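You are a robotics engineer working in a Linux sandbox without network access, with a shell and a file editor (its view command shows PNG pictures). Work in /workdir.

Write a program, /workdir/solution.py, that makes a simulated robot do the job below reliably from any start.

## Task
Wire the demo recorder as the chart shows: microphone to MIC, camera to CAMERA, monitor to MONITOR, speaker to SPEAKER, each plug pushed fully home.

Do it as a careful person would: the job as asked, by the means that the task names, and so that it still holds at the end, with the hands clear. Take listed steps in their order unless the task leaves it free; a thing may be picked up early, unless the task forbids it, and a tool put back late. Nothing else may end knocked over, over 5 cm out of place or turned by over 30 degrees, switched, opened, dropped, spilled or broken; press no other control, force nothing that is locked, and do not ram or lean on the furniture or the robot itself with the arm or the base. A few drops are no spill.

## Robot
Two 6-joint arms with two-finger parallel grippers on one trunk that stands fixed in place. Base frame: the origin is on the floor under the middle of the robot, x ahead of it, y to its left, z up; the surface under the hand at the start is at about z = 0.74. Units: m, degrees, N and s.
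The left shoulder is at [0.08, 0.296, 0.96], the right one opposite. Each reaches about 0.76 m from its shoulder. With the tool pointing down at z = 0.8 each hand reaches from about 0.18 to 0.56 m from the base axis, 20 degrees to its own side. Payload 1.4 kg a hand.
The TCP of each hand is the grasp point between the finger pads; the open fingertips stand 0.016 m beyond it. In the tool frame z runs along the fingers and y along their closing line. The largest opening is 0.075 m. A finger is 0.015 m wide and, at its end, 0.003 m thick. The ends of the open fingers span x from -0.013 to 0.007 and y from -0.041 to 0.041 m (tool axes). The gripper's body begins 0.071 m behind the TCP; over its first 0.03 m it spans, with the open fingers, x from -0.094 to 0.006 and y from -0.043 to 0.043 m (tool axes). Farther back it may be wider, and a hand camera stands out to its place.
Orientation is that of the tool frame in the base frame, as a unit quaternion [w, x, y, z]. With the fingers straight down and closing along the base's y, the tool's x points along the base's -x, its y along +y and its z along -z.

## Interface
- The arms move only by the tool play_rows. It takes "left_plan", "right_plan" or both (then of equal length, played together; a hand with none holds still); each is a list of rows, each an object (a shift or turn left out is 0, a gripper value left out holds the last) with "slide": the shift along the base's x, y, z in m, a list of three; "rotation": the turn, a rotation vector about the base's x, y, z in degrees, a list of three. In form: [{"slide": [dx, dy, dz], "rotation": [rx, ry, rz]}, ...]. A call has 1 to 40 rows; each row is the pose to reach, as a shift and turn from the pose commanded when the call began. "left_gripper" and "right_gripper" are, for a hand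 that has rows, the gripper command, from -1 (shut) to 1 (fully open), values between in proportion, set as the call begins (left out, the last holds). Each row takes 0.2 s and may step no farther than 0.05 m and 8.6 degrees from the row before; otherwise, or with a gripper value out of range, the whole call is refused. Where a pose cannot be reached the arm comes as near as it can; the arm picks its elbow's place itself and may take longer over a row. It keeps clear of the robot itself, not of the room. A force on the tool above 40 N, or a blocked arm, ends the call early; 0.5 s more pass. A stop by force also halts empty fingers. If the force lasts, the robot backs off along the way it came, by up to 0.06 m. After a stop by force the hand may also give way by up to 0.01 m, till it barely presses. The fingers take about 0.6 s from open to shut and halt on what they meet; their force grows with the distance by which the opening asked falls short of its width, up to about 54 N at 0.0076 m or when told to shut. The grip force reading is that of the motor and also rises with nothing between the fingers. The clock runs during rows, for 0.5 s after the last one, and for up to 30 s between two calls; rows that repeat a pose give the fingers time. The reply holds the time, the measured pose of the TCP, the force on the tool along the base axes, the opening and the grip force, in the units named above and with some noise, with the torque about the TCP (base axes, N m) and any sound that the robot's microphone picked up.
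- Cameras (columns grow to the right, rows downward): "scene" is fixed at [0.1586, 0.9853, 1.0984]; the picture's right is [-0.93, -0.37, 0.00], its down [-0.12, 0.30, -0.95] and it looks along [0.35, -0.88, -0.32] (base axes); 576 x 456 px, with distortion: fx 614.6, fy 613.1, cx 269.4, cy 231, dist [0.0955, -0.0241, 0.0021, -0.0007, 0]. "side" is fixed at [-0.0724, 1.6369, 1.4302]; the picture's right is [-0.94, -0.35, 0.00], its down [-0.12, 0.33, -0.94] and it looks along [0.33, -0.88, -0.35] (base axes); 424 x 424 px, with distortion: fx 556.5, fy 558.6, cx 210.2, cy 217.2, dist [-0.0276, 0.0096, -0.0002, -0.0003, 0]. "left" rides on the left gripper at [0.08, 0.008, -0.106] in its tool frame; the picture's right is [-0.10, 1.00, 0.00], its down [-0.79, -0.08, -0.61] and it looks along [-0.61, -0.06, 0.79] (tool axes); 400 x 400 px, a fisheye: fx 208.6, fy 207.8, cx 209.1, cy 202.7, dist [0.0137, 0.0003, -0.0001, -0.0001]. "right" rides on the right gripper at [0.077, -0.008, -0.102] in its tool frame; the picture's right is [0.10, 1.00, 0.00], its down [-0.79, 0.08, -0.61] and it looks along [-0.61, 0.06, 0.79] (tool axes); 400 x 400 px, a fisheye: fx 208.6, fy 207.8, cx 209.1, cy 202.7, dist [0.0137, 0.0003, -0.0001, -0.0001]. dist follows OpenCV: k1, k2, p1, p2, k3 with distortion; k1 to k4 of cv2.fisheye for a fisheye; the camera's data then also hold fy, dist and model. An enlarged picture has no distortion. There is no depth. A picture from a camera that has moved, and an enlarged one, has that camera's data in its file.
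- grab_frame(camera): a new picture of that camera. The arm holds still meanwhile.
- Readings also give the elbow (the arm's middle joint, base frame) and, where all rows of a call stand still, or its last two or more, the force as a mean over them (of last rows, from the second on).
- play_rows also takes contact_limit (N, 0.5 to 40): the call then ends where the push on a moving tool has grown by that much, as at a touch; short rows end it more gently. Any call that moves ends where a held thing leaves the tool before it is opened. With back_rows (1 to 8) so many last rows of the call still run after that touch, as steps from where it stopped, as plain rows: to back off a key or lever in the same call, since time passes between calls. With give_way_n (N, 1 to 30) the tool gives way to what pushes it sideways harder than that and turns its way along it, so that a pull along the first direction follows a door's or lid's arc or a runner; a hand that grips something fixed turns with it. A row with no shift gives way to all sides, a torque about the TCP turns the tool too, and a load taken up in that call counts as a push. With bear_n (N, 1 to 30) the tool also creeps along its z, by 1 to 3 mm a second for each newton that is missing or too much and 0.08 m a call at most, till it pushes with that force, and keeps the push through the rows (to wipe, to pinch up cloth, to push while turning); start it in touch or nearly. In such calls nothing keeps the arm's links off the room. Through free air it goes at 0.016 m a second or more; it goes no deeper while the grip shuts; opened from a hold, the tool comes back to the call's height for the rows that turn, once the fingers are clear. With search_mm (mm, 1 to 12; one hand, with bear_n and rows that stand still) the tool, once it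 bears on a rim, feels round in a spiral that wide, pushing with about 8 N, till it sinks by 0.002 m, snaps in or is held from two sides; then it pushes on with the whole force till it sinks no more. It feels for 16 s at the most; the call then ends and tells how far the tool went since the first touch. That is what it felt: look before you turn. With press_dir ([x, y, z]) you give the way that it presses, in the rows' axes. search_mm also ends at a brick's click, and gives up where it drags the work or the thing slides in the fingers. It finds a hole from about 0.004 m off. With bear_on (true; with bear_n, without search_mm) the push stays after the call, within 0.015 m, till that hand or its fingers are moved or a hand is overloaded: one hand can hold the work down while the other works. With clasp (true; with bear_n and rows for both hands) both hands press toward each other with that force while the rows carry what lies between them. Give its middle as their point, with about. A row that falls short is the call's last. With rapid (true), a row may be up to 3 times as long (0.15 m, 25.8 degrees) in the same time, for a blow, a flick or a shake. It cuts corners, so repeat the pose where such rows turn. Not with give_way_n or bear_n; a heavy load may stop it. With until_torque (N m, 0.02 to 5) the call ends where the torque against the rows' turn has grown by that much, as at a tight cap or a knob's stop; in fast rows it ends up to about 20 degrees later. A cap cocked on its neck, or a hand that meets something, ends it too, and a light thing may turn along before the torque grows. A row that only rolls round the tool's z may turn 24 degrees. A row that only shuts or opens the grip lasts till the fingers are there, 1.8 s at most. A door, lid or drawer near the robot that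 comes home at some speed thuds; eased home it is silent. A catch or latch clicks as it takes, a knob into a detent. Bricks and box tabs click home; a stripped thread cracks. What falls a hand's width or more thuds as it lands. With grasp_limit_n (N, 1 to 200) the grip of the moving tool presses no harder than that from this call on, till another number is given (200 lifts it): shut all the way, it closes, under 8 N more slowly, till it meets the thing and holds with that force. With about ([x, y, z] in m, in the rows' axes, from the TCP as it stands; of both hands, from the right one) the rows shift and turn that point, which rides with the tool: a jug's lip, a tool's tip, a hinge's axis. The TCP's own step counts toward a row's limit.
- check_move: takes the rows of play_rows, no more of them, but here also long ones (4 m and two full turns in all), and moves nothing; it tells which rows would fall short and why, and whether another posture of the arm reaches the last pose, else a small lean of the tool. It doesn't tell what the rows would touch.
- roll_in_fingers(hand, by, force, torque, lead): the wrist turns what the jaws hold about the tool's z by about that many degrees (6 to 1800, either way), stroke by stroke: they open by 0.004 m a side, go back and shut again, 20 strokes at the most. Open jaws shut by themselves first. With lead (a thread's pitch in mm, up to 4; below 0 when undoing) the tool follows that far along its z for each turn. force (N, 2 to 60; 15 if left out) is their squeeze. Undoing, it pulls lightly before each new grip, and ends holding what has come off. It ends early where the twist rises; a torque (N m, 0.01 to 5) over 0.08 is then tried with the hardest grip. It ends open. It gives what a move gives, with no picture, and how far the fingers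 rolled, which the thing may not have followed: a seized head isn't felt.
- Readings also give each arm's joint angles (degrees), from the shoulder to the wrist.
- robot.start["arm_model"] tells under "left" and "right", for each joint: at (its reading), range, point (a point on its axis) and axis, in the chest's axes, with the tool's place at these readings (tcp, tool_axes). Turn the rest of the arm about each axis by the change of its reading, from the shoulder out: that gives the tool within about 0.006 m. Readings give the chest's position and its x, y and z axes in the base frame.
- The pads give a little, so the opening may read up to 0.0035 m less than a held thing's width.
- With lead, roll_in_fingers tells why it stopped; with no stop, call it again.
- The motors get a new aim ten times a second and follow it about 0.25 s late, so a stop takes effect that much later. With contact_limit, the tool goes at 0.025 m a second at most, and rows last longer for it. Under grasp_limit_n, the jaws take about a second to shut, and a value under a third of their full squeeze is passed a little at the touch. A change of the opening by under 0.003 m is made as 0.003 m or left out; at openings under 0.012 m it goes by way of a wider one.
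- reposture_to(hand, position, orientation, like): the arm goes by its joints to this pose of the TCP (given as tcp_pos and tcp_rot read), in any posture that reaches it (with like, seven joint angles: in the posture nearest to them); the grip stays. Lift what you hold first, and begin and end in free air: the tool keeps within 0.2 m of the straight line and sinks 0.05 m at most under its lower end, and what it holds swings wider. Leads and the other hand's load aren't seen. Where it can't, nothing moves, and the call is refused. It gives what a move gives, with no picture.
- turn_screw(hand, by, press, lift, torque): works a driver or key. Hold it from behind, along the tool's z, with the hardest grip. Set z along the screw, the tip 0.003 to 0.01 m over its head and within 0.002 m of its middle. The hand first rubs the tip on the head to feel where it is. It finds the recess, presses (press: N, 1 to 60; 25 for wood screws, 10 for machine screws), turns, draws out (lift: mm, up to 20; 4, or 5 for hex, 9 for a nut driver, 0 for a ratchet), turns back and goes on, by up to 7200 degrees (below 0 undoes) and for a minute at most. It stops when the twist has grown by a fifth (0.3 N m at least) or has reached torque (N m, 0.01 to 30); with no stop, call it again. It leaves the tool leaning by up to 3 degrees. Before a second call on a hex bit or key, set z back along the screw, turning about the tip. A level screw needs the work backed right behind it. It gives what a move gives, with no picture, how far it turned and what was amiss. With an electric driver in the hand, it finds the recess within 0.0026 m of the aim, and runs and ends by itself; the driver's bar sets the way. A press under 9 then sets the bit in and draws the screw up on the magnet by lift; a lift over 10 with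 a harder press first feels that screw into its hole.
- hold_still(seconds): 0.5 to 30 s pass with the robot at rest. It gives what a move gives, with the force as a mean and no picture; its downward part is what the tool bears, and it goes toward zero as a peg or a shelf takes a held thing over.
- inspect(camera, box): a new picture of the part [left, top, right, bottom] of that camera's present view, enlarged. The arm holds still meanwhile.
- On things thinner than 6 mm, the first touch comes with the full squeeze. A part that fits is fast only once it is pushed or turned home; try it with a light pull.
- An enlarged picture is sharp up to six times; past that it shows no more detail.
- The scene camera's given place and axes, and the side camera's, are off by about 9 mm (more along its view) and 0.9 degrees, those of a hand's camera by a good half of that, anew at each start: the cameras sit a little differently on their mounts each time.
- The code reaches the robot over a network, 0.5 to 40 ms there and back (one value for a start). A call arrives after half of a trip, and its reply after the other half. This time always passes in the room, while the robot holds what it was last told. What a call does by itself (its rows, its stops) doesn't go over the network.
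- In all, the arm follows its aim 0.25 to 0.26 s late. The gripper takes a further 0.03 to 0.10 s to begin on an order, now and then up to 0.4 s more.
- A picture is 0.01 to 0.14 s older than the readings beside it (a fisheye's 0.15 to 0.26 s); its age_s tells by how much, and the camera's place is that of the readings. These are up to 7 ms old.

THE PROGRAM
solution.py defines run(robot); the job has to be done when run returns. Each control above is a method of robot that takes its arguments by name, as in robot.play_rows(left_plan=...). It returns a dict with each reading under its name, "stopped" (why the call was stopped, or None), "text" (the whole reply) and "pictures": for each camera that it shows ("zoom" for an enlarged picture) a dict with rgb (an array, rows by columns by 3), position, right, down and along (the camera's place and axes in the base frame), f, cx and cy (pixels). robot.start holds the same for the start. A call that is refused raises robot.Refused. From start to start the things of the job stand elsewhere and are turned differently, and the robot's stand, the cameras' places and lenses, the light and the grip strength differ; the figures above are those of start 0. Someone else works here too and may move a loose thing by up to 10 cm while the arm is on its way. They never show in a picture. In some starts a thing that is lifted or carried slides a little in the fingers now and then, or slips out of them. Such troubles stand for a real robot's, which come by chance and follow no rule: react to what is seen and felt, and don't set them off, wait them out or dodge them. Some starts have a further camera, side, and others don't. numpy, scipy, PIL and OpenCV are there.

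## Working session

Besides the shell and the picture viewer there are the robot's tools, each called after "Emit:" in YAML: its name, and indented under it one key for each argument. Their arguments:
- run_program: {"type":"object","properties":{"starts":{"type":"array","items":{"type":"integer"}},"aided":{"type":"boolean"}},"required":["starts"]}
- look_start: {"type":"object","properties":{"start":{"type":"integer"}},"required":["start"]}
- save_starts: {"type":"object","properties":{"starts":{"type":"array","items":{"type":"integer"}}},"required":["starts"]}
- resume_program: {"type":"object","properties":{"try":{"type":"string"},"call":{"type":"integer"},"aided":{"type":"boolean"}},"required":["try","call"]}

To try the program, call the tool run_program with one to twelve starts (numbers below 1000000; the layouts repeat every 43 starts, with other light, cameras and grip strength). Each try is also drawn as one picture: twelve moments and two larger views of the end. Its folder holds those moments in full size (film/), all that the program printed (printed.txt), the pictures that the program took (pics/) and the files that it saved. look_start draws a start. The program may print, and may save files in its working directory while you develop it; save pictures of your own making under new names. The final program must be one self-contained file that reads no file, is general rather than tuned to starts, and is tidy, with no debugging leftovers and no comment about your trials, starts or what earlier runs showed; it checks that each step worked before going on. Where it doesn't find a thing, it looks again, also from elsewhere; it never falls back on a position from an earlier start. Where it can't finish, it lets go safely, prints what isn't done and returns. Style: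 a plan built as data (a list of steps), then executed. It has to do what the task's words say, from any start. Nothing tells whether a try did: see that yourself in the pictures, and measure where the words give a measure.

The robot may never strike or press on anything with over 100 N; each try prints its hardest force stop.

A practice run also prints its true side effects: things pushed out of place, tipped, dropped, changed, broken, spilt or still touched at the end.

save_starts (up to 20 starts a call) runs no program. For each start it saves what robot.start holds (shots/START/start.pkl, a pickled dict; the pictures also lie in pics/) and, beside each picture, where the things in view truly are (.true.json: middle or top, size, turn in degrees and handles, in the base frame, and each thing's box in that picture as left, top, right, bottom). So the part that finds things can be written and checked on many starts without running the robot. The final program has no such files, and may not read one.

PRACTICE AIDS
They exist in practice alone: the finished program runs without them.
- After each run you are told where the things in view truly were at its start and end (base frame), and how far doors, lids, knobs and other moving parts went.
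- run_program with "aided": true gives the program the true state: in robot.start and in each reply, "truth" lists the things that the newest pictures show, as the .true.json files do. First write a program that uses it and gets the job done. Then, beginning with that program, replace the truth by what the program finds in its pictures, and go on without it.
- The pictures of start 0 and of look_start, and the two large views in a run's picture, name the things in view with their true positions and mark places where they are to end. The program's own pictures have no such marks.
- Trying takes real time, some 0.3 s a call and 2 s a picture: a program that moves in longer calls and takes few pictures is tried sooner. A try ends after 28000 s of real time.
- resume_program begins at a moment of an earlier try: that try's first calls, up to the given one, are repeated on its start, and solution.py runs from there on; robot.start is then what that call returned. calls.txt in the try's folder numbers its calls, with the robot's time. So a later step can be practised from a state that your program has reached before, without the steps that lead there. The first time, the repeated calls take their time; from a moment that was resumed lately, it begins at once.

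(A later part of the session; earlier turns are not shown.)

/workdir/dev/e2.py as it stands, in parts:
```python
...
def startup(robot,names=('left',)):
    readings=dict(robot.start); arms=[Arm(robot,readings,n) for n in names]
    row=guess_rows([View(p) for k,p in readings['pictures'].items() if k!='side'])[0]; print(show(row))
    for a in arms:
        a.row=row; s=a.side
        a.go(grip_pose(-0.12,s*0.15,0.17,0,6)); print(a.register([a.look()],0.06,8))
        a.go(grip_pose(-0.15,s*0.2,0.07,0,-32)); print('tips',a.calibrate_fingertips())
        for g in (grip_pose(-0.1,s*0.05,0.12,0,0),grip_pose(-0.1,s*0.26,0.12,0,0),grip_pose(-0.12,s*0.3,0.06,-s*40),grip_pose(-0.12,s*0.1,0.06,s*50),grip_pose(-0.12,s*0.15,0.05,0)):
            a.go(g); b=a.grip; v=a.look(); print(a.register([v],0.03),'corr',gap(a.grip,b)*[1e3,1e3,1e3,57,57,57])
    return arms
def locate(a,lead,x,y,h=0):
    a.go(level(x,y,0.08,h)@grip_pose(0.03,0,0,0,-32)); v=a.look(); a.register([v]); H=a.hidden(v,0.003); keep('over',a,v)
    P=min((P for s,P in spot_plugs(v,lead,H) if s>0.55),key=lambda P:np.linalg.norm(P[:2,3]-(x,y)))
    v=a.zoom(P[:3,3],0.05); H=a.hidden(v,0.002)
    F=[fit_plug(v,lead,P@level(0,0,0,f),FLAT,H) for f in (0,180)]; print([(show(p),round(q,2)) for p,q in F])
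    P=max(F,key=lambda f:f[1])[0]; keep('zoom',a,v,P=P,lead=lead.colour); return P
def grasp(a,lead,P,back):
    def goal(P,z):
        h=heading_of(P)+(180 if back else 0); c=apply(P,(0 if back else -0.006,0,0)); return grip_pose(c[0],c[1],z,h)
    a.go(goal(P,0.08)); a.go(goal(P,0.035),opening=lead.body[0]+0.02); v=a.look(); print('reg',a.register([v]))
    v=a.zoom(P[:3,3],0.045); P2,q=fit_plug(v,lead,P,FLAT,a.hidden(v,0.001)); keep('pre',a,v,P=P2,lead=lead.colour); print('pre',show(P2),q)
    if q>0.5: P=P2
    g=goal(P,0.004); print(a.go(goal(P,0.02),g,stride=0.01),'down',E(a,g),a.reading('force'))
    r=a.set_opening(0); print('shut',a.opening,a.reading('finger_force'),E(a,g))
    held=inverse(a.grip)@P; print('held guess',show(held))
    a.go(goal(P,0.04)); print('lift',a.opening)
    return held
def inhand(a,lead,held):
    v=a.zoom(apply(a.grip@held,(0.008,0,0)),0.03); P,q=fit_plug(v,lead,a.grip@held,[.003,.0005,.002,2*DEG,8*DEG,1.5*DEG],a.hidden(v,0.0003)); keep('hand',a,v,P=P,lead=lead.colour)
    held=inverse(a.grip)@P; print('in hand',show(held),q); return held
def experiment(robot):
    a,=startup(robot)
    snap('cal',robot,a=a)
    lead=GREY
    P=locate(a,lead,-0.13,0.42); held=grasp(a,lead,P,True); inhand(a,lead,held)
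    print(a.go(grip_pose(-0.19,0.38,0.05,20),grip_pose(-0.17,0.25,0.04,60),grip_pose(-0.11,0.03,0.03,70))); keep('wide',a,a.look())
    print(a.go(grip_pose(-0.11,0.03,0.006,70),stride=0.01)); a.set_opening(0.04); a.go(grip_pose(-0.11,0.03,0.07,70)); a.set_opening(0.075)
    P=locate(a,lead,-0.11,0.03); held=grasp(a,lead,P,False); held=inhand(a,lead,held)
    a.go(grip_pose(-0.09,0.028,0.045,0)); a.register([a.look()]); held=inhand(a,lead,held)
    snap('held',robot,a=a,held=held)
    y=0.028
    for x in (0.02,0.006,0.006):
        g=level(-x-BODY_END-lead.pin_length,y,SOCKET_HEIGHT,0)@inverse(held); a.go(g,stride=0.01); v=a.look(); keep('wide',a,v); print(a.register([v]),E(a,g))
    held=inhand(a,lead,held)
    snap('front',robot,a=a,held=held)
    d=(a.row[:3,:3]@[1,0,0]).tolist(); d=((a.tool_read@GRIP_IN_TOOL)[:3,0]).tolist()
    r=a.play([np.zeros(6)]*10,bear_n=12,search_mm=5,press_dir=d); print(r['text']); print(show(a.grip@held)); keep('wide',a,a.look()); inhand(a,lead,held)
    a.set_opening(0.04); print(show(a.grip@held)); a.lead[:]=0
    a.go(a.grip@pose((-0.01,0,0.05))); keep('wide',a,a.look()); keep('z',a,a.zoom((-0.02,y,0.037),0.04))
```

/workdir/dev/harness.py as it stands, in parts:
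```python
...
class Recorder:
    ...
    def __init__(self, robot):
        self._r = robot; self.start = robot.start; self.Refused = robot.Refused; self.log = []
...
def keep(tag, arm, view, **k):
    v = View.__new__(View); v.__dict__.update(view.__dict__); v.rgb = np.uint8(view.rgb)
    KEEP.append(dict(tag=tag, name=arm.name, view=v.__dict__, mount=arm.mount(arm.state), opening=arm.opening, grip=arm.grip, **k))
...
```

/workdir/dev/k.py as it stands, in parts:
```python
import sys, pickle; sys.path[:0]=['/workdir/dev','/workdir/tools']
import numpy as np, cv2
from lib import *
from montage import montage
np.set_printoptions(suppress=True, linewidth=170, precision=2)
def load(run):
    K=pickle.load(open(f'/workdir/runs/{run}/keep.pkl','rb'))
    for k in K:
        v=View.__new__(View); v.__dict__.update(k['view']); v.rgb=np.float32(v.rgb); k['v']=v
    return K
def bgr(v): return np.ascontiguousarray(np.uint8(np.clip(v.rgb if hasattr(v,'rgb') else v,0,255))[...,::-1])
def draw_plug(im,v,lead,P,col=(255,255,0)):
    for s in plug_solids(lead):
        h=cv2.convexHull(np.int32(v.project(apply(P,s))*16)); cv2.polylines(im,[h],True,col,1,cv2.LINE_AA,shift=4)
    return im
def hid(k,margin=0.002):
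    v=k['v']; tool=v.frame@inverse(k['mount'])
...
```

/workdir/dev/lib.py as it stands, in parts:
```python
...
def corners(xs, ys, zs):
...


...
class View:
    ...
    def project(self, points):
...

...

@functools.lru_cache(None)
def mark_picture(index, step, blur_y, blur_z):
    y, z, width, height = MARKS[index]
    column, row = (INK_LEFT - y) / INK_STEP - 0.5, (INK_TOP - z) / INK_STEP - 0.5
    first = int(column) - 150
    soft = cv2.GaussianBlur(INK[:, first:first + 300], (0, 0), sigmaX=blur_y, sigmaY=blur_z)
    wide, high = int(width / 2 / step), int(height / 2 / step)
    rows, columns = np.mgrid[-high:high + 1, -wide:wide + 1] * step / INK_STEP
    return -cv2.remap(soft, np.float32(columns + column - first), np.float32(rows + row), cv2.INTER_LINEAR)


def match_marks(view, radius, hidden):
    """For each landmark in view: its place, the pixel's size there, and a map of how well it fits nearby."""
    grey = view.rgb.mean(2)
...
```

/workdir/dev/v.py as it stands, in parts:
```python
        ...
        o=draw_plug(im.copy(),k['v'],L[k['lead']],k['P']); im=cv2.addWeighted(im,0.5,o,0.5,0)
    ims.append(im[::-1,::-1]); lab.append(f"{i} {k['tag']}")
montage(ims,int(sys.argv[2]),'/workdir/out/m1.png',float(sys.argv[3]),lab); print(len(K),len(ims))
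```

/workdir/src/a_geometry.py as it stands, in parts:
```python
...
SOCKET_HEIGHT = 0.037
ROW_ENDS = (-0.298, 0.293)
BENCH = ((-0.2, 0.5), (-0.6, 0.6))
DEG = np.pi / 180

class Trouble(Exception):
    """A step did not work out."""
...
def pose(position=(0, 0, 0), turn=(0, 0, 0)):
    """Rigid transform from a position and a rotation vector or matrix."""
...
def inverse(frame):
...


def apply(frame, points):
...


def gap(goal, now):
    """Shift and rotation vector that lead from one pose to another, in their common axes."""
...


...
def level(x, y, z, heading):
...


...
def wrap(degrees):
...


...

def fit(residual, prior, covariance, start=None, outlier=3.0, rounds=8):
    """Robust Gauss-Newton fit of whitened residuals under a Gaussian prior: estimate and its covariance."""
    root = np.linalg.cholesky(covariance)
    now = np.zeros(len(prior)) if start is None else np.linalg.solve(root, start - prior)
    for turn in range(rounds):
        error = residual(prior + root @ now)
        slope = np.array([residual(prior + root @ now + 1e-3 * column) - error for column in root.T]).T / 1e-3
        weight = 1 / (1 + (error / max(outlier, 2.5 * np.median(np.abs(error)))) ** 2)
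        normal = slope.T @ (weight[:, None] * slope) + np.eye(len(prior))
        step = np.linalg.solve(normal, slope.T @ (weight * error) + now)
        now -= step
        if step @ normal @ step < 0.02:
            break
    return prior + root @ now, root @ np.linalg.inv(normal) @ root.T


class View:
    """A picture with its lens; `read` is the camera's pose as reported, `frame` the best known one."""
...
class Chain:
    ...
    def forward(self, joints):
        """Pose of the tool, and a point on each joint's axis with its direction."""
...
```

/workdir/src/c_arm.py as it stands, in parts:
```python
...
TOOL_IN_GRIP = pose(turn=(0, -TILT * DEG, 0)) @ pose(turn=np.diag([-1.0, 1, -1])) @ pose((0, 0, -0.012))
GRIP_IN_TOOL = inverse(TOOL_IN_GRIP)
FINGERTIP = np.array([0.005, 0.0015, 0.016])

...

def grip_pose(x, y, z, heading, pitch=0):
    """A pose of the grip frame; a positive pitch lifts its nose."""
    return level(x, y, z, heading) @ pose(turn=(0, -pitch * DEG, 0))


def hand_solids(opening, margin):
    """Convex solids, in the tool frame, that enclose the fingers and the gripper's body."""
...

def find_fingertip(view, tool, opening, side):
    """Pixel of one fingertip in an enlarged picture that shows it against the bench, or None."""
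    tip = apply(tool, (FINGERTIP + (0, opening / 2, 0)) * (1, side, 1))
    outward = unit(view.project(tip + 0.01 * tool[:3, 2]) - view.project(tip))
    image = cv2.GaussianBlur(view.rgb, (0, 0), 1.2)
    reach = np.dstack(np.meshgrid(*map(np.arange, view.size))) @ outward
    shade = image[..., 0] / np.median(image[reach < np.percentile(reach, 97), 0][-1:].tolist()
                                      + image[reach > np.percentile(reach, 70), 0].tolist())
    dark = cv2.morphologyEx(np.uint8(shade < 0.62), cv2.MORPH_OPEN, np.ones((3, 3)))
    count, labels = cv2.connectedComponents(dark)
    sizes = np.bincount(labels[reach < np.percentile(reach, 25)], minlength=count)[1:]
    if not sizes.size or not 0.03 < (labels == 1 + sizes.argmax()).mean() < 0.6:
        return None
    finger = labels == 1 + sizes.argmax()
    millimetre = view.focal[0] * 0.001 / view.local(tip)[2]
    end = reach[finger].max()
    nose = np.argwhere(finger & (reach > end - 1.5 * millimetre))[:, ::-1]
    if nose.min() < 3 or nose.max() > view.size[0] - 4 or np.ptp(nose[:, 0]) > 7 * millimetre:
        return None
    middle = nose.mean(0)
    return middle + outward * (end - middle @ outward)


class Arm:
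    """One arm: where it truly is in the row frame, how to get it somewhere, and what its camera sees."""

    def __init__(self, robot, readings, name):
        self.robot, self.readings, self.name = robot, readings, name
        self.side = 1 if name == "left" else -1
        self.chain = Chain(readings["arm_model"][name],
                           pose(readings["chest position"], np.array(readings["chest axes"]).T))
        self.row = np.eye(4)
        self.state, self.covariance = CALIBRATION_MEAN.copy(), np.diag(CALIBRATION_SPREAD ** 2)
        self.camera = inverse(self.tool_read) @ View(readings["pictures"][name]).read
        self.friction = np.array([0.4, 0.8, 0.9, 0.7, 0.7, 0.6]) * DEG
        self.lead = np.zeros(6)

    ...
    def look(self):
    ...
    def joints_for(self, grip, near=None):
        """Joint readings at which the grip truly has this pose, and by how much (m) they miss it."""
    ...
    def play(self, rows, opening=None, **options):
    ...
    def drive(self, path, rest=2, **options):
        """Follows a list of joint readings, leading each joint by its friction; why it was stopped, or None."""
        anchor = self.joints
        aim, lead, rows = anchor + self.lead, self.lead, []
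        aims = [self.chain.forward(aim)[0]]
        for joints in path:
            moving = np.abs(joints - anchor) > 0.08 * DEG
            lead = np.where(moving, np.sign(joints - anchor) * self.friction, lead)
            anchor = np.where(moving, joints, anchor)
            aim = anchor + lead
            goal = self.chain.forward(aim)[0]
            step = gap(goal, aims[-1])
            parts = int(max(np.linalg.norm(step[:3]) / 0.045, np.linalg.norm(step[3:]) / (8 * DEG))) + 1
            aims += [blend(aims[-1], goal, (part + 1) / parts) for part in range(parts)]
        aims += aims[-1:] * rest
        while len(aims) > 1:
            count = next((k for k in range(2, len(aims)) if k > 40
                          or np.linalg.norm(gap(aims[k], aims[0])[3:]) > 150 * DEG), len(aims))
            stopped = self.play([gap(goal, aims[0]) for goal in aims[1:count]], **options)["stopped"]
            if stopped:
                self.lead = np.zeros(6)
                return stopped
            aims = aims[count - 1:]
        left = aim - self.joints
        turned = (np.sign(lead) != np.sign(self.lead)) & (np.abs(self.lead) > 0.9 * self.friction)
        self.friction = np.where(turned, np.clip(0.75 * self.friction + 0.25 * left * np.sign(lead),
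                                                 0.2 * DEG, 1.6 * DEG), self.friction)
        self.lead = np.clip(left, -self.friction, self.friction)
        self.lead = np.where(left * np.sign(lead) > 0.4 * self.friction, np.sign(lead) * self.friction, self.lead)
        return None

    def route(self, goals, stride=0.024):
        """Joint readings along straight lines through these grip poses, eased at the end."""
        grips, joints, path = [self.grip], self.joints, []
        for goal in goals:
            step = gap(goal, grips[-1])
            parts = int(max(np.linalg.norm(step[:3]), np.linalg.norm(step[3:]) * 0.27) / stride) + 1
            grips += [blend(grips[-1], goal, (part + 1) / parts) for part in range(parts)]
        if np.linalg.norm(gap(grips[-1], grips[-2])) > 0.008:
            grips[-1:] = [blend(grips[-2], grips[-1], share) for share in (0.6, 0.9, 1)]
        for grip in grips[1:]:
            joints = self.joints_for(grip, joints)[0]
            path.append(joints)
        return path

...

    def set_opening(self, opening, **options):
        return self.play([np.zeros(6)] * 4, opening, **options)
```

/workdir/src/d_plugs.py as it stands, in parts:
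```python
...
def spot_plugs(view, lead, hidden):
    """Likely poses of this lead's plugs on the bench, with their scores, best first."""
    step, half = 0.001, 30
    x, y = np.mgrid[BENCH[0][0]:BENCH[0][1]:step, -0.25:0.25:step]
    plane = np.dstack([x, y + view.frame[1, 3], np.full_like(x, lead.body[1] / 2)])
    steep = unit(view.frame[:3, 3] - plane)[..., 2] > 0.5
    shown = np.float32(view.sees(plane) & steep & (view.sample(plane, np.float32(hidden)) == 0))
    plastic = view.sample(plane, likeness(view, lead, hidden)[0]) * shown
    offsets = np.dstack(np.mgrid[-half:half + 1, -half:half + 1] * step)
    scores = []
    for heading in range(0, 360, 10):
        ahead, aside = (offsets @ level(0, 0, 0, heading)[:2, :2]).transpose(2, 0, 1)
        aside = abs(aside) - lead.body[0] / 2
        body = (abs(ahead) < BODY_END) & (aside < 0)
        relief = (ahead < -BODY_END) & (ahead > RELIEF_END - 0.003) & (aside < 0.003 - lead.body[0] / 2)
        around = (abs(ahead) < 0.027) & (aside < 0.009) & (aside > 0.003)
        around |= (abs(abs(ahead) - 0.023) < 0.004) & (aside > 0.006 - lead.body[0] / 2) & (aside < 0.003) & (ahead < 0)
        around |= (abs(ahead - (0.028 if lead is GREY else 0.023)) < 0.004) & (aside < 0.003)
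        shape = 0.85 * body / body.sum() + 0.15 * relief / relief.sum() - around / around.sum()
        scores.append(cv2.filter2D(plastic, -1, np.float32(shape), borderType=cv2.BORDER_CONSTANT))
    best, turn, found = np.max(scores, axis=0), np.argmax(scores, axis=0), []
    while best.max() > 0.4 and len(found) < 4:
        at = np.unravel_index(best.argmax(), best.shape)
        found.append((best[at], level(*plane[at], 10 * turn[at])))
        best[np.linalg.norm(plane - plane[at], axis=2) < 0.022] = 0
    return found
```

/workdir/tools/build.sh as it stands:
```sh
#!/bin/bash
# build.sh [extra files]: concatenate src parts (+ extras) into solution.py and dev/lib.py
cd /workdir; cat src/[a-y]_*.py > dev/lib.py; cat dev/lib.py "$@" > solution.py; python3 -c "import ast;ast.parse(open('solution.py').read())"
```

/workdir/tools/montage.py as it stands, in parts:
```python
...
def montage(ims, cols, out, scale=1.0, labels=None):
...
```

Emit:
run_program:
  starts: [0]
  aided: true

```text
start 0: the program ran to its end; ended at 15 s after 761 calls; force stops 0; side effects: none; picture: runs/013_start0/film.png
truly, at the start (base frame, m): red microphone lead middle [0.521, 0.453, 0.744]; red microphone plug middle [0.376, 0.438, 0.747], turned 86.0 degrees; red microphone plug middle [0.663, 0.417, 0.747], turned -94.0 degrees; grey video lead middle [0.442, 0.537, 0.743]; grey video plug middle [0.312, 0.5, 0.746], turned 95.0 degrees; grey video plug middle [0.578, 0.524, 0.746], turned -85.0 degrees; black video lead middle [0.49, -0.385, 0.743]; black video plug middle [0.354, -0.389, 0.746], turned 102.0 degrees; black video plug middle [0.615, -0.332, 0.746], turned -78.0 degrees; green speaker lead middle [0.576, -0.308, 0.743]; green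 speaker plug middle [0.447, -0.268, 0.746], turned 83.0 degrees; green speaker plug middle [0.716, -0.303, 0.746], turned -97.0 degrees; wiring chart middle [0.717, 0.096, 0.873], turned -96.0 degrees
truly, at the end (base frame, m): red microphone lead middle [0.521, 0.453, 0.744]; red microphone plug middle [0.376, 0.438, 0.747], turned 86.0 degrees; red microphone plug middle [0.663, 0.417, 0.747], turned -94.0 degrees; grey video lead middle [0.442, 0.537, 0.743]; grey video plug middle [0.312, 0.5, 0.746], turned 95.0 degrees; grey video plug middle [0.578, 0.524, 0.746], turned -85.0 degrees; black video lead middle [0.49, -0.385, 0.743]; black video plug middle [0.354, -0.389, 0.746], turned 102.0 degrees; black video plug middle [0.615, -0.332, 0.746], turned -78.0 degrees; green speaker lead middle [0.576, -0.308, 0.743]; green speaker plug middle [0.447, -0.268, 0.746], turned 83.0 degrees; green speaker plug middle [0.716, -0.303, 0.746], turned -97.0 degrees; wiring chart middle [0.717, 0.096, 0.873], turned -96.0 degrees
 and 0.0 degrees)
None clock: 13.0
left_tcp_pos: [0.2595, 0.2036, 0.814]
left_tcp_rot: [0.252, 0.005, 0.968, 0.007]
left_force: [3.2, -0.1, 0.1]
left_moment: [0.0, 0.03, -0.07]
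left_width: 0.075
left_finger_force: 0.2
left_joint angles: [32.2, -11.1, 0.0, 157.7, 8.4, 105.7, 28.1]
left_elbow: [0.0341, 0.3159, 1.2189]
left hand out of reach, approached as far as the arm can: row 4 (row 4: the arm would meet the robot's body; short by 0.012 m and 0.0 degrees)
right_tcp_pos: [0.2858, -0.4215, 0.982]
right_tcp_rot: [-0.008, 0.004, 1.0, 0.002]
right_force: [-1.1, -0.1, -0.2]
right_moment: [0.01, 0.0, 0.02]
right_width: 0.075
right_finger_force: 0.0
right_joint angles: [-24.2, 6.0, 0.0, 98.0, 76.9, 90.2, -23.7]
right_elbow: [0.103, -0.319, 1.2229]
left joints allow a turn about the tool's z of: [90.0, -90.0]
chest position: [0.0002, 0.0, 0.9601]
chest axes: [[1.0, 0.0, 0.0], [0.0, 1.0, 0.0], [0.0, 0.0, 1.0]]
None clock: 13.9
left_tcp_pos: [0.2625, 0.2021, 0.8157]
left_tcp_rot: [0.26, -0.002, 0.966, 0.005]
left_force: [3.3, -0.4, 0.7]
left_mean force: [3.27, -0.86, -0.22]
left_moment: [-0.01, 0.04, -0.05]
left_width: 0.075
left_finger_force: 0.0
left_joint angles: [32.3, -11.4, 0.0, 157.7, 7.8, 106.1, 28.9]
left_elbow: [0.0331, 0.3171, 1.2189]
right_tcp_pos: [0.2858, -0.4215, 0.982]
right_tcp_rot: [-0.008, 0.004, 1.0, 0.002]
right_force: [0.2, -0.8, -0.9]
right_mean force: [0.05, 0.15, 0.1]
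right_moment: [0.0, 0.01, 0.0]
right_width: 0.075
right_finger_force: 0.0
right_joint angles: [-24.2, 6.0, 0.0, 98.0, 76.9, 90.2, -23.7]
right_elbow: [0.103, -0.319, 1.2229]
left joints allow a turn about the tool's z of: [90.0, -90.0]
chest position: [0.0002, 0.0, 0.9601]
chest axes: [[1.0, 0.0, 0.0], [0.0, 1.0, 0.0], [0.0, 0.0, 1.0]]
None clock: 15.0
left_tcp_pos: [0.2835, 0.2041, 0.8133]
left_tcp_rot: [0.261, -0.006, 0.965, 0.01]
left_force: [-3.9, 1.3, 0.1]
left_moment: [0.02, 0.06, 0.09]
left_width: 0.075
left_finger_force: 0.0
left_joint angles: [29.3, -6.2, 0.0, 154.6, 5.2, 105.4, 26.3]
left_elbow: [0.052, 0.3038, 1.2221]
right_tcp_pos: [0.2858, -0.4215, 0.982]
right_tcp_rot: [-0.008, 0.004, 1.0, 0.002]
right_force: [0.2, -0.6, 0.4]
right_moment: [-0.01, -0.03, -0.02]
right_width: 0.075
right_finger_force: 0.0
right_joint angles: [-24.2, 6.0, 0.0, 98.0, 76.9, 90.2, -23.7]
right_elbow: [0.103, -0.319, 1.2229]
left joints allow a turn about the tool's z of: [130.0, -90.0]
chest position: [0.0002, 0.0, 0.9601]
chest axes: [[1.0, 0.0, 0.0], [0.0, 1.0, 0.0], [0.0, 0.0, 1.0]]
```

```bash
cd /workdir && head -20 runs/013_start0/printed.txt | cut -c1-200; python3 - <<'EOF'
import sys; sys.path.insert(0,'tools')
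from montage import montage
montage(['start0/pics/000_side.png','shots/10/pics/000_scene.png','shots/39/pics/000_scene.png'],3,'out/m1.png')
EOF
```

```text
0 0 0.0 ['0.317b', '0.317b', '0.317b', '0.315b', '0.181b', '0.135b']
0 0 0.15 ['0.317b', '0.317b', '0.317b', '0.312b', '0.181b', '0.122?']
0 0 0.3 ['0.315b', '0.317b', '0.315b', '0.308b', '0.253b', '0.273b']
0 0 0.4 ['0.317b', '0.317b', '0.317b', '0.315b', '0.183b', '0.135b']
0 0 0.45 ['0.299b', '0.286b', '0.212b', '0.201b', '0.181b', '0.122?']
0 0 0.5 ['0.188b', '0.188b', '0.188b', '0.181b', '0.135b', '0.122?']
0 -7 0.1 ['0.308b', '0.308b', '0.308b', '0.190b', '0.179b', '0.122?']
0 -7 0.3 ['0.308b', '0.308b', '0.308b', '0.247b', '0.253b', '0.269b']
0 -15 0.1 ['0.297b', '0.295b', '0.188b', '0.181b', '0.170b', '0.122?']
0 -15 0.3 ['0.295b', '0.293b', '0.234b', '0.234b', '0.251b', '0.253b']
0 -32 0.1 ['0.164b', '0.164b', '0.164b', '0.164b', '0.162b', '0.122?']
0 -32 0.3 ['0.201b', '0.201b', '0.199b', '0.216b', '0.221b', '0.214b']
45 0 0.1 ['0.282b', '0.282b', '0.282b', '0.273b', '0.210b', '0.181j']
45 0 0.3 ['0.282b', '0.282b', '0.282b', '0.271b', '0.208b', '0.183b']
-45 0 0.1 ['0.269b', '0.269b', '0.269b', '0.269b', '0.210b', '0.177b']
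-45 0 0.3 ['0.269b', '0.269b', '0.269b', '0.267b', '0.208b', '0.183b']
-80 0 0.1 ['0.227b', '0.227b', '0.227b', '0.227b', '0.210b', '0.135b']
-80 0 0.3 ['0.227b', '0.227b', '0.227b', '0.227b', '0.210b', '0.183b']
   [759 play_rows] left hand out of reach, approached as far as the arm can: row 4 (row 4: the arm would meet the robot's body; short by 0.012 m and 0.0 degrees)
None clock: 13.0
```

View /workdir/out/m1.png

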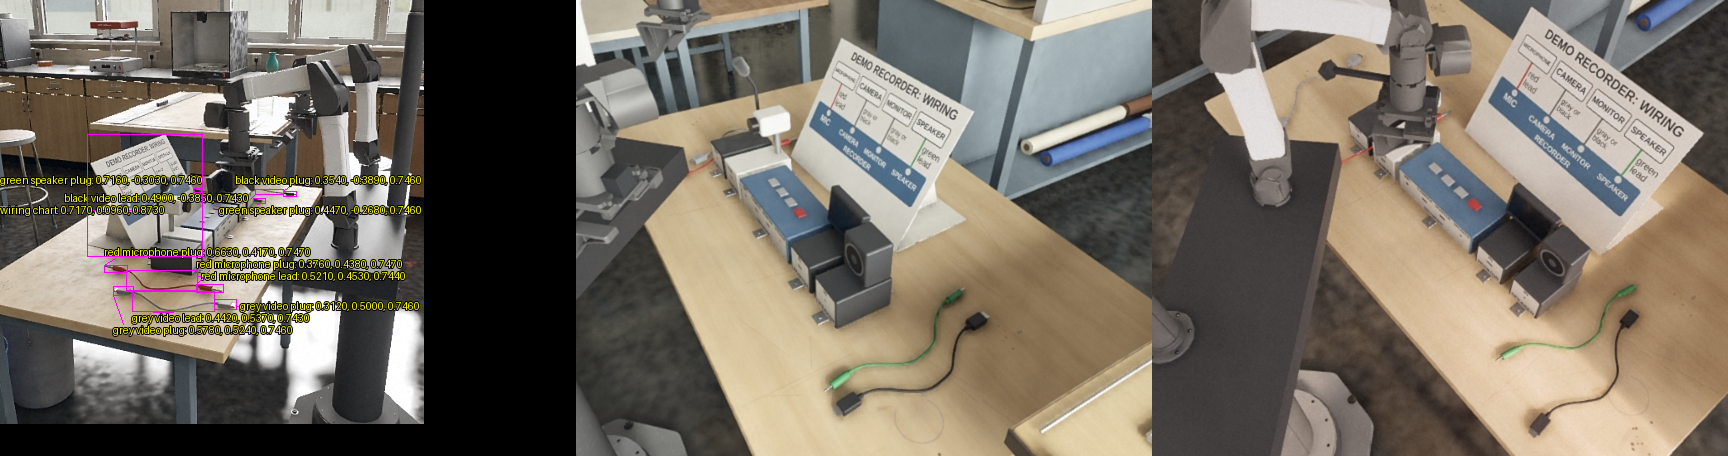

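```bash
cd /workdir
cd dev && cat > t_box.py <<'EOF'
from k import *
K=load('010_start0')
B=[((0,0.125),(-0.298,0.293),(0,0.066)),((0.02,0.11),(0.24,0.27),(0.066,0.25)),((0.04,0.12),(0.14,0.19),(0.066,0.18)),((0.06,0.11),(-0.215,-0.115),(0.066,0.15)),((0.055,0.125),(-0.295,-0.225),(0.066,0.15))]
ims=[]
for i in (0,6,7,13,19,20):
    v=K[i]['v']; im=cv2.resize(bgr(v),None,fx=2,fy=2,interpolation=cv2.INTER_CUBIC)
    for b in B:
        c=corners(*b)
        for p in c:
            for q in c:
                if (p!=q).sum()==1: cv2.polylines(im,[np.int32(v.project(np.linspace(p,q,12))*2+.5)],False,(0,255,0),1)
    ims.append(im[::-1,::-1][:520])
montage(ims,2,'/workdir/out/m1.png')
EOF
python3 t_box.py
```

```text
(no output)
```

View /workdir/out/m1.png

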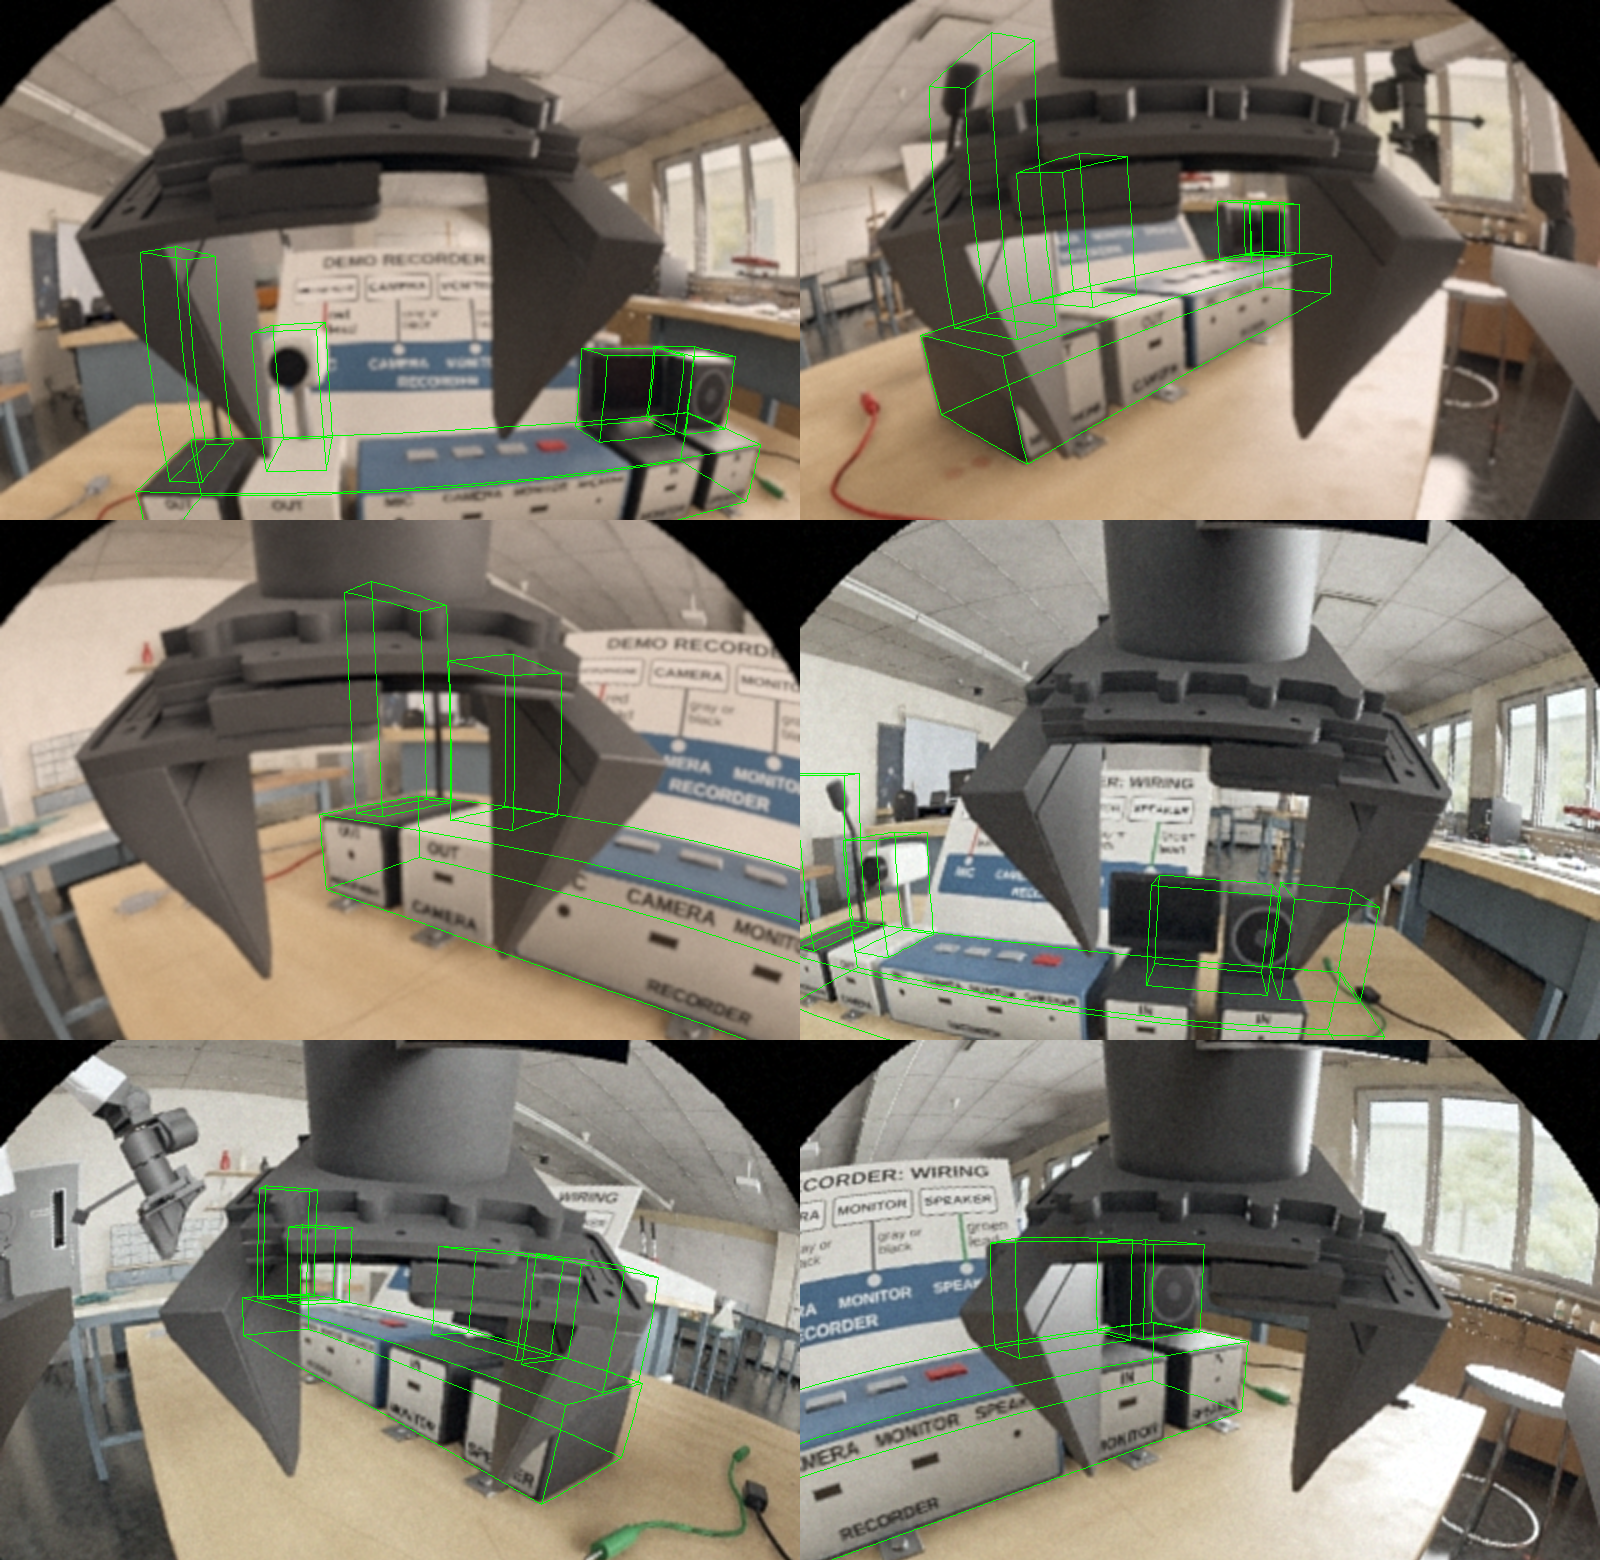

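```bash
cd /workdir && python3 - <<'EOF'
p='src/a_geometry.py'; s=open(p).read()
s=s.replace('''ROW_ENDS = (-0.298, 0.293)
BENCH = ((-0.2, 0.5), (-0.6, 0.6))
''','''BENCH_EDGE = -0.205
# Boxes round the devices: their cases, the microphone, camera, monitor and speaker on them, and the chart behind.
FIXTURES = [((0, 0.125), (-0.298, 0.293), (0, 0.066)), ((0.032, 0.11), (0.238, 0.272), (0, 0.25)),
            ((0.042, 0.12), (0.14, 0.192), (0, 0.18)), ((0.055, 0.125), (-0.295, -0.115), (0, 0.15)),
            ((0.15, 0.35), (-0.25, 0.25), (0, 0.28))]
''')
s=s.replace('''def fit(residual''','''def distance_to(boxes, points):
    """Least distance from the points to the boxes, below zero inside one."""
    boxes = np.asarray(boxes)
    outside = np.maximum(boxes[..., 0] - points[:, None], points[:, None] - boxes[..., 1])
    return (np.linalg.norm(np.maximum(outside, 0), axis=2) + np.minimum(outside.max(2), 0)).min()


def fit(residual''')
open(p,'w').write(s)
p='src/d_plugs.py'; s=open(p).read()
s=s.replace("np.mgrid[BENCH[0][0]:BENCH[0][1]:step, -0.25:0.25:step]","np.mgrid[-0.22:0.22:step, -0.22:0.22:step]")
s=s.replace("plane = np.dstack([x, y + view.frame[1, 3], np.full_like(x, lead.body[1] / 2)])","plane = np.dstack([x + view.frame[0, 3], y + view.frame[1, 3], np.full_like(x, lead.body[1] / 2)])")
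open(p,'w').write(s)
p='src/c_arm.py'; s=open(p).read()
s=s.replace('''def grip_pose(x, y, z, heading, pitch=0):
    """A pose of the grip frame; a positive pitch lifts its nose."""
    return level(x, y, z, heading) @ pose(turn=(0, -pitch * DEG, 0))
''','''def grip_pose(x, y, z, heading, pitch=0, roll=0):
    """A pose of the grip frame; a positive pitch lifts its nose."""
    return pose((x, y, z), Rotation.from_euler("ZYX", (heading, -pitch, roll), degrees=True).as_matrix())
''')
s=s.replace('''def find_fingertip''','''@functools.lru_cache(None)
def hand_points(opening):
    """Points all over the hand, its wrist and its camera, in the tool frame."""
    solids = hand_solids(opening, 0.0)[:8] + [corners((-0.094, 0.006), (-0.045, 0.045), (-0.1, -0.062)),
                                              corners((-0.08, -0.008), (-0.036, 0.036), (-0.24, -0.1)),
                                              corners((0.065, 0.1), (-0.025, 0.025), (-0.125, -0.09))]
    shares = np.linspace(0, 1, 5)[:, None, None, None]
    points = [(solid[:, None] * shares + solid * (1 - shares)).reshape(-1, 3) for solid in solids]
    points = np.vstack(points)
    return points[np.unique(np.round(points / 0.008), axis=0, return_index=True)[1]]


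def find_fingertip''')
s=s.replace("def __init__(self, robot, readings, name):\n        self.robot, self.readings, self.name = robot, readings, name","def __init__(self, robot, readings, name, obstacles):\n        self.robot, self.readings, self.name, self.obstacles = robot, readings, name, obstacles")
i=s.index("    def route(self"); j=s.index("    def set_opening")
s=s[:i]+'''    def azimuth(self, point):
        """The heading from the shoulder to a point."""
        aside = np.asarray(point)[:2] - apply(inverse(self.row), self.chain.points[0])[:2]
        return np.arctan2(aside[1], aside[0]) / DEG

    def numbers(self, grip):
        """The arguments of grip_pose for a pose, with the heading that lies within the wrist's half turn."""
        heading, dip, roll = Rotation.from_matrix(grip[:3, :3]).as_euler("ZYX", degrees=True)
        ahead = self.azimuth(grip[:3, 3])
        return np.r_[grip[:3, 3], ahead + wrap(heading - ahead), -dip, roll]

    def clearance(self, grip, opening):
        """Distance from the hand to the devices and the plugs in them."""
        return distance_to(self.obstacles, apply(grip @ TOOL_IN_GRIP, hand_points(round(opening, 3))))

    def reach(self, grip, near=None, spare=0.0):
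        """Joint readings for a pose, or None if the arm can't take it with so much (m) to spare."""
        joints, miss = self.joints_for(grip, near)
        tool = self.chain.forward(joints)[0]
        camera = apply(tool, self.camera[:3, 3])
        free = min(distance_to([STAND_TOP], camera[None]) - 0.033, distance_to([STAND_TOP], tool[None, :3, 3]) - 0.055,
                   np.linalg.norm((camera - self.chain.points[0])[:2]) - 0.09,
                   0.3 * (np.minimum(joints - self.chain.limits[:, 0], self.chain.limits[:, 1] - joints).min() - DEG),
                   0.1 * (joints[2] - 20 * DEG))
        return joints if miss < 0.0005 and free > spare else None

    def route(self, goals, stride=0.024, margin=0.012):
        """Joint readings along straight lines through these poses, eased at the end; None if the way is not free."""
        stops, opening = [self.numbers(self.grip)], self.opening
        margin = min(margin, *(self.clearance(grip, opening) - 0.002 for grip in (self.grip, goals[-1])))
        for goal in map(self.numbers, goals):
            length = max(np.linalg.norm((goal - stops[-1])[:3]), 0.27 * DEG * np.linalg.norm((goal - stops[-1])[3:]))
            stops += list(np.linspace(stops[-1], goal, int(length / stride) + 2)[1:])
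        if length > 0.008:
            stops[-1:] = [stops[-2] + share * (stops[-1] - stops[-2]) for share in (0.6, 0.9, 1)]
        path = [self.joints]
        for stop in stops[1:]:
            grip = grip_pose(*stop)
            path.append(self.reach(grip, path[-1], -0.002) if self.clearance(grip, opening) > margin else None)
            if path[-1] is None:
                return None
        return path[1:]

    def go(self, *goals, stride=0.024, **options):
        path = self.route(goals, stride)
        if path is None:
            raise Trouble("the way is not free")
        self.drive(path, **options)

    def travel(self, goal, **options):
        """Goes to a pose by way of the free air over the bench."""
        start, end = self.numbers(self.grip), self.numbers(goal)
        middle = (start + end) / 2
        for height, vias in [(height, vias) for height in (0.075, 0.11, 0.16) for vias in
                             ([], [np.r_[-0.13, middle[1:4], -20, 0]], [np.r_[-0.08, middle[1:4], -10, 0]],
                              [np.r_[-0.13, start[1:4], -20, 0], np.r_[-0.13, end[1:4], -20, 0]])]:
            stops = [np.r_[stop[:2], max(stop[2], height), stop[3:]] for stop in (start, *vias, end)]
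            path = self.route([grip_pose(*stop) for stop in stops[int(start[2] >= height):]]
                              + [goal] * int(end[2] < height))
            if path is not None:
                return self.drive(path, **options)
        raise Trouble("no way leads there")

'''+s[j:]
s=s.replace('''            stopped = self.play([gap(goal, aims[0]) for goal in aims[1:count]], **options)["stopped"]
            if stopped:
                self.lead = np.zeros(6)
                return stopped
''','''            reply = self.play([gap(goal, aims[0]) for goal in aims[1:count]], **options)
            if reply["stopped"] or "out of reach" in reply["text"]:
                self.lead = np.zeros(6)
                raise Trouble(f"the {self.name} arm was stopped: {reply['stopped'] or 'out of reach'}")
''').replace('''leading each joint by its friction; why it was stopped, or None."""''','''leading each joint by its friction."""''')
s=s.replace('''self.friction, self.lead)
        return None
''','''self.friction, self.lead)
''')
s=s.replace("FINGERTIP = np","STAND_TOP = ((-0.3, 0.155), (-0.425, 0.425), (0, 0.83))\nFINGERTIP = np")
open(p,'w').write(s)
p='dev/e2.py'; s=open(p).read()
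s=s.replace("arms=[Arm(robot,readings,n) for n in names]","ob=list(FIXTURES); arms=[Arm(robot,readings,n,ob) for n in names]")
s=s.replace("a.go(grip_pose(-0.12,s*0.15,0.17,0,6))","a.travel(grip_pose(-0.12,s*0.15,0.17,0,6))").replace("grip_pose(-0.12,s*0.15,0.05,0)","grip_pose(-0.1,s*0.15,0.05,0)").replace("a.go(g); b=","a.travel(g); b=")
s=s.replace("a.go(level(x,y,0.08,h)@","a.travel(level(x,y,0.08,h)@")
s=s.replace("return grip_pose(c[0],c[1],z,h)","return grip_pose(c[0],c[1],z+(0.002 if back else 0),h,-25 if back else 0)").replace("a.go(goal(P,0.08));","a.travel(goal(P,0.07));")
s=s.replace('''    print(a.go(grip_pose(-0.19,0.38,0.05,20),grip_pose(-0.17,0.25,0.04,60),grip_pose(-0.11,0.03,0.03,70))); keep('wide',a,a.look())
    print(a.go(grip_pose(-0.11,0.03,0.006,70),stride=0.01)); a.set_opening(0.04); a.go(grip_pose(-0.11,0.03,0.07,70)); a.set_opening(0.075)
    P=locate(a,lead,-0.11,0.03); held=grasp(a,lead,P,False); held=inhand(a,lead,held)
    a.go(grip_pose(-0.09,0.028,0.045,0));''','''    a.go(grip_pose(-0.15,0.38,0.04,45,-25),grip_pose(-0.15,0.28,0.03,90,-25)); keep('wide',a,a.look())
    a.go(grip_pose(-0.15,0.28,0.007,90,-25),stride=0.01); a.set_opening(0.04); keep('wide',a,a.look()); a.go(grip_pose(-0.15,0.28,0.07,90,-25)); a.set_opening(0.075)
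    P=locate(a,lead,-0.13,0.28); held=grasp(a,lead,P,False); held=inhand(a,lead,held)
    a.go(grip_pose(-0.15,0.27,0.17,-90,-10),grip_pose(-0.15,0.03,0.17,-90,-10)); keep('wide',a,a.look());  keep('scene',a,View(robot.grab_frame(camera='scene')['pictures']['scene']))
    a.travel(grip_pose(-0.09,0.028,0.045,0));''')
s=s.replace("a.go(a.grip@pose((-0.01,0,0.05)));","a.go(a.grip@pose((-0.02,0,0.05)));  keep('scene',a,View(robot.grab_frame(camera='scene')['pictures']['scene']));")
open(p,'w').write(s)
EOF
sed -i "s/ims.append(im\[::-1,::-1\])/ims.append(cv2.resize(im,None,fx=400\/im.shape[1],fy=400\/im.shape[1],interpolation=cv2.INTER_AREA) if k['tag'] in('scene','side') else im[::-1,::-1])/" dev/v.py
tools/build.sh dev/harness.py dev/e2.py; cd dev; python3 -c "
from k import *
print(hand_points(0.03).shape)"
```

```text
(562, 3)
```

Emit:
run_program:
  starts: [0]
  aided: true

```text
start 0: the program crashed; ended at 57 s after 36 calls; force stops 0; side effects: none; picture: runs/014_start0/film.png
truly, at the start (base frame, m): red microphone lead middle [0.521, 0.453, 0.744]; red microphone plug middle [0.376, 0.438, 0.747], turned 86.0 degrees; red microphone plug middle [0.663, 0.417, 0.747], turned -94.0 degrees; grey video lead middle [0.442, 0.537, 0.743]; grey video plug middle [0.312, 0.5, 0.746], turned 95.0 degrees; grey video plug middle [0.578, 0.524, 0.746], turned -85.0 degrees; black video lead middle [0.49, -0.385, 0.743]; black video plug middle [0.354, -0.389, 0.746], turned 102.0 degrees; black video plug middle [0.615, -0.332, 0.746], turned -78.0 degrees; green speaker lead middle [0.576, -0.308, 0.743]; green speaker plug middle [0.447, -0.268, 0.746], turned 83.0 degrees; green speaker plug middle [0.716, -0.303, 0.746], turned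 -97.0 degrees; wiring chart middle [0.717, 0.096, 0.873], turned -96.0 degrees
truly, at the end (base frame, m): red microphone lead middle [0.521, 0.453, 0.744]; red microphone plug middle [0.376, 0.438, 0.747], turned 86.0 degrees; red microphone plug middle [0.663, 0.417, 0.747], turned -94.0 degrees; grey video lead middle [0.343, 0.477, 0.743]; grey video plug middle [0.29, 0.365, 0.746], turned 159.0 degrees; grey video plug middle [0.463, 0.516, 0.746], turned -66.0 degrees; black video lead middle [0.49, -0.385, 0.743]; black video plug middle [0.354, -0.389, 0.746], turned 102.0 degrees; black video plug middle [0.615, -0.332, 0.746], turned -78.0 degrees; green speaker lead middle [0.576, -0.308, 0.743]; green speaker plug middle [0.447, -0.268, 0.746], turned 83.0 degrees; green speaker plug middle [0.716, -0.303, 0.746], turned -97.0 degrees
(425.0 30.0 740.0 | 0.0 0.0 0.0)
True
tips True
True corr [ 1.21  1.12  2.43 -0.01  0.25  0.27]
True corr [ 2.38 -4.04  0.88 -1.2   0.37  0.01]
True corr [ 0.17 -1.06 -0.75 -0.11  0.52  0.02]
True corr [ 0.06 -0.36 -0.66  0.05  0.07  0.24]
True corr [ 1.63 -1.18  0.16 -0.07 -0.22 -0.2 ]
SNAP cal calls 15
[('(-136.9 413.5 4.5 | -174.6 3.1 -1.2)', np.float64(0.9)), ('(-137.2 413.6 5.5 | 5.5 -2.1 1.9)', np.float64(0.64))]
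reg True
pre (-135.8 413.4 3.3 | -174.9 -1.0 -2.8) 0.8488372093023255
None down [ 0.21 -0.53  0.33 -0.57  0.03  0.1 ] [ 0.2 -0.1  2.7]
shut 0.0199 54.2 [ 0.31 -0.5   0.62 -0.58  0.03  0.22]
held guess (1.1 -0.5 -1.8 | -179.8 23.9 -2.1)
lift 0.0199
in hand (6.4 -0.3 -4.7 | 179.3 23.4 0.3) 0.9
[('(-159.1 280.7 5.4 | -111.2 0.8 1.7)', np.float64(0.85)), ('(-158.9 281.1 5.3 | 68.8 -3.2 1.4)', np.float64(0.71))]
Traceback (most recent call last):
  File "solution.py", line 835, in run
    try: experiment(robot)
         ~~~~~~~~~~^^^^^^^
  File "solution.py", line 889, in experiment
    P=locate(a,lead,-0.13,0.28); held=grasp(a,lead,P,False); held=inhand(a,lead,held)
                                      ~~~~~^^^^^^^^^^^^^^^^
  File "solution.py", line 871, in grasp
    a.travel(goal(P,0.07)); a.go(goal(P,0.035),opening=lead.body[0]+0.02); v=a.look(); print('reg',a.register([v]))
    ~~~~~~~~^^^^^^^^^^^^^^
  File "solution.py", line 672, in travel
    raise Trouble("no way leads there")
<run_path>.Trouble: no way leads there
```

```bash
cd /workdir && python3 - <<'EOF'
p='dev/e2.py'; s=open(p).read()
s=s.replace("a.go(grip_pose(-0.15,0.38,0.04,45,-25),grip_pose(-0.15,0.28,0.03,90,-25));","hh=next(h for h in range(150,0,-5) if a.reach(grip_pose(-0.14,0.22,0.03,h,-25),spare=0.01) is not None); print('hh',hh); a.go(grip_pose(-0.15,0.38,0.04,45,-25),grip_pose(-0.14,0.22,0.03,hh,-25));")
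s=s.replace("grip_pose(-0.15,0.28,0.007,90,-25)","grip_pose(-0.14,0.22,0.007,hh,-25)").replace("grip_pose(-0.15,0.28,0.07,90,-25)","grip_pose(-0.14,0.22,0.07,hh,-25)").replace("locate(a,lead,-0.13,0.28)","locate(a,lead,-0.13,0.22)")
s=s.replace("grip_pose(-0.15,0.27,0.17,-90,-10),grip_pose(-0.15,0.03,0.17,-90,-10)","grip_pose(-0.15,0.2,0.17,-70,-10),grip_pose(-0.15,0.03,0.17,-70,-10)")
open(p,'w').write(s)
EOF
tools/build.sh dev/harness.py dev/e2.py
```

```text
(no output)
```

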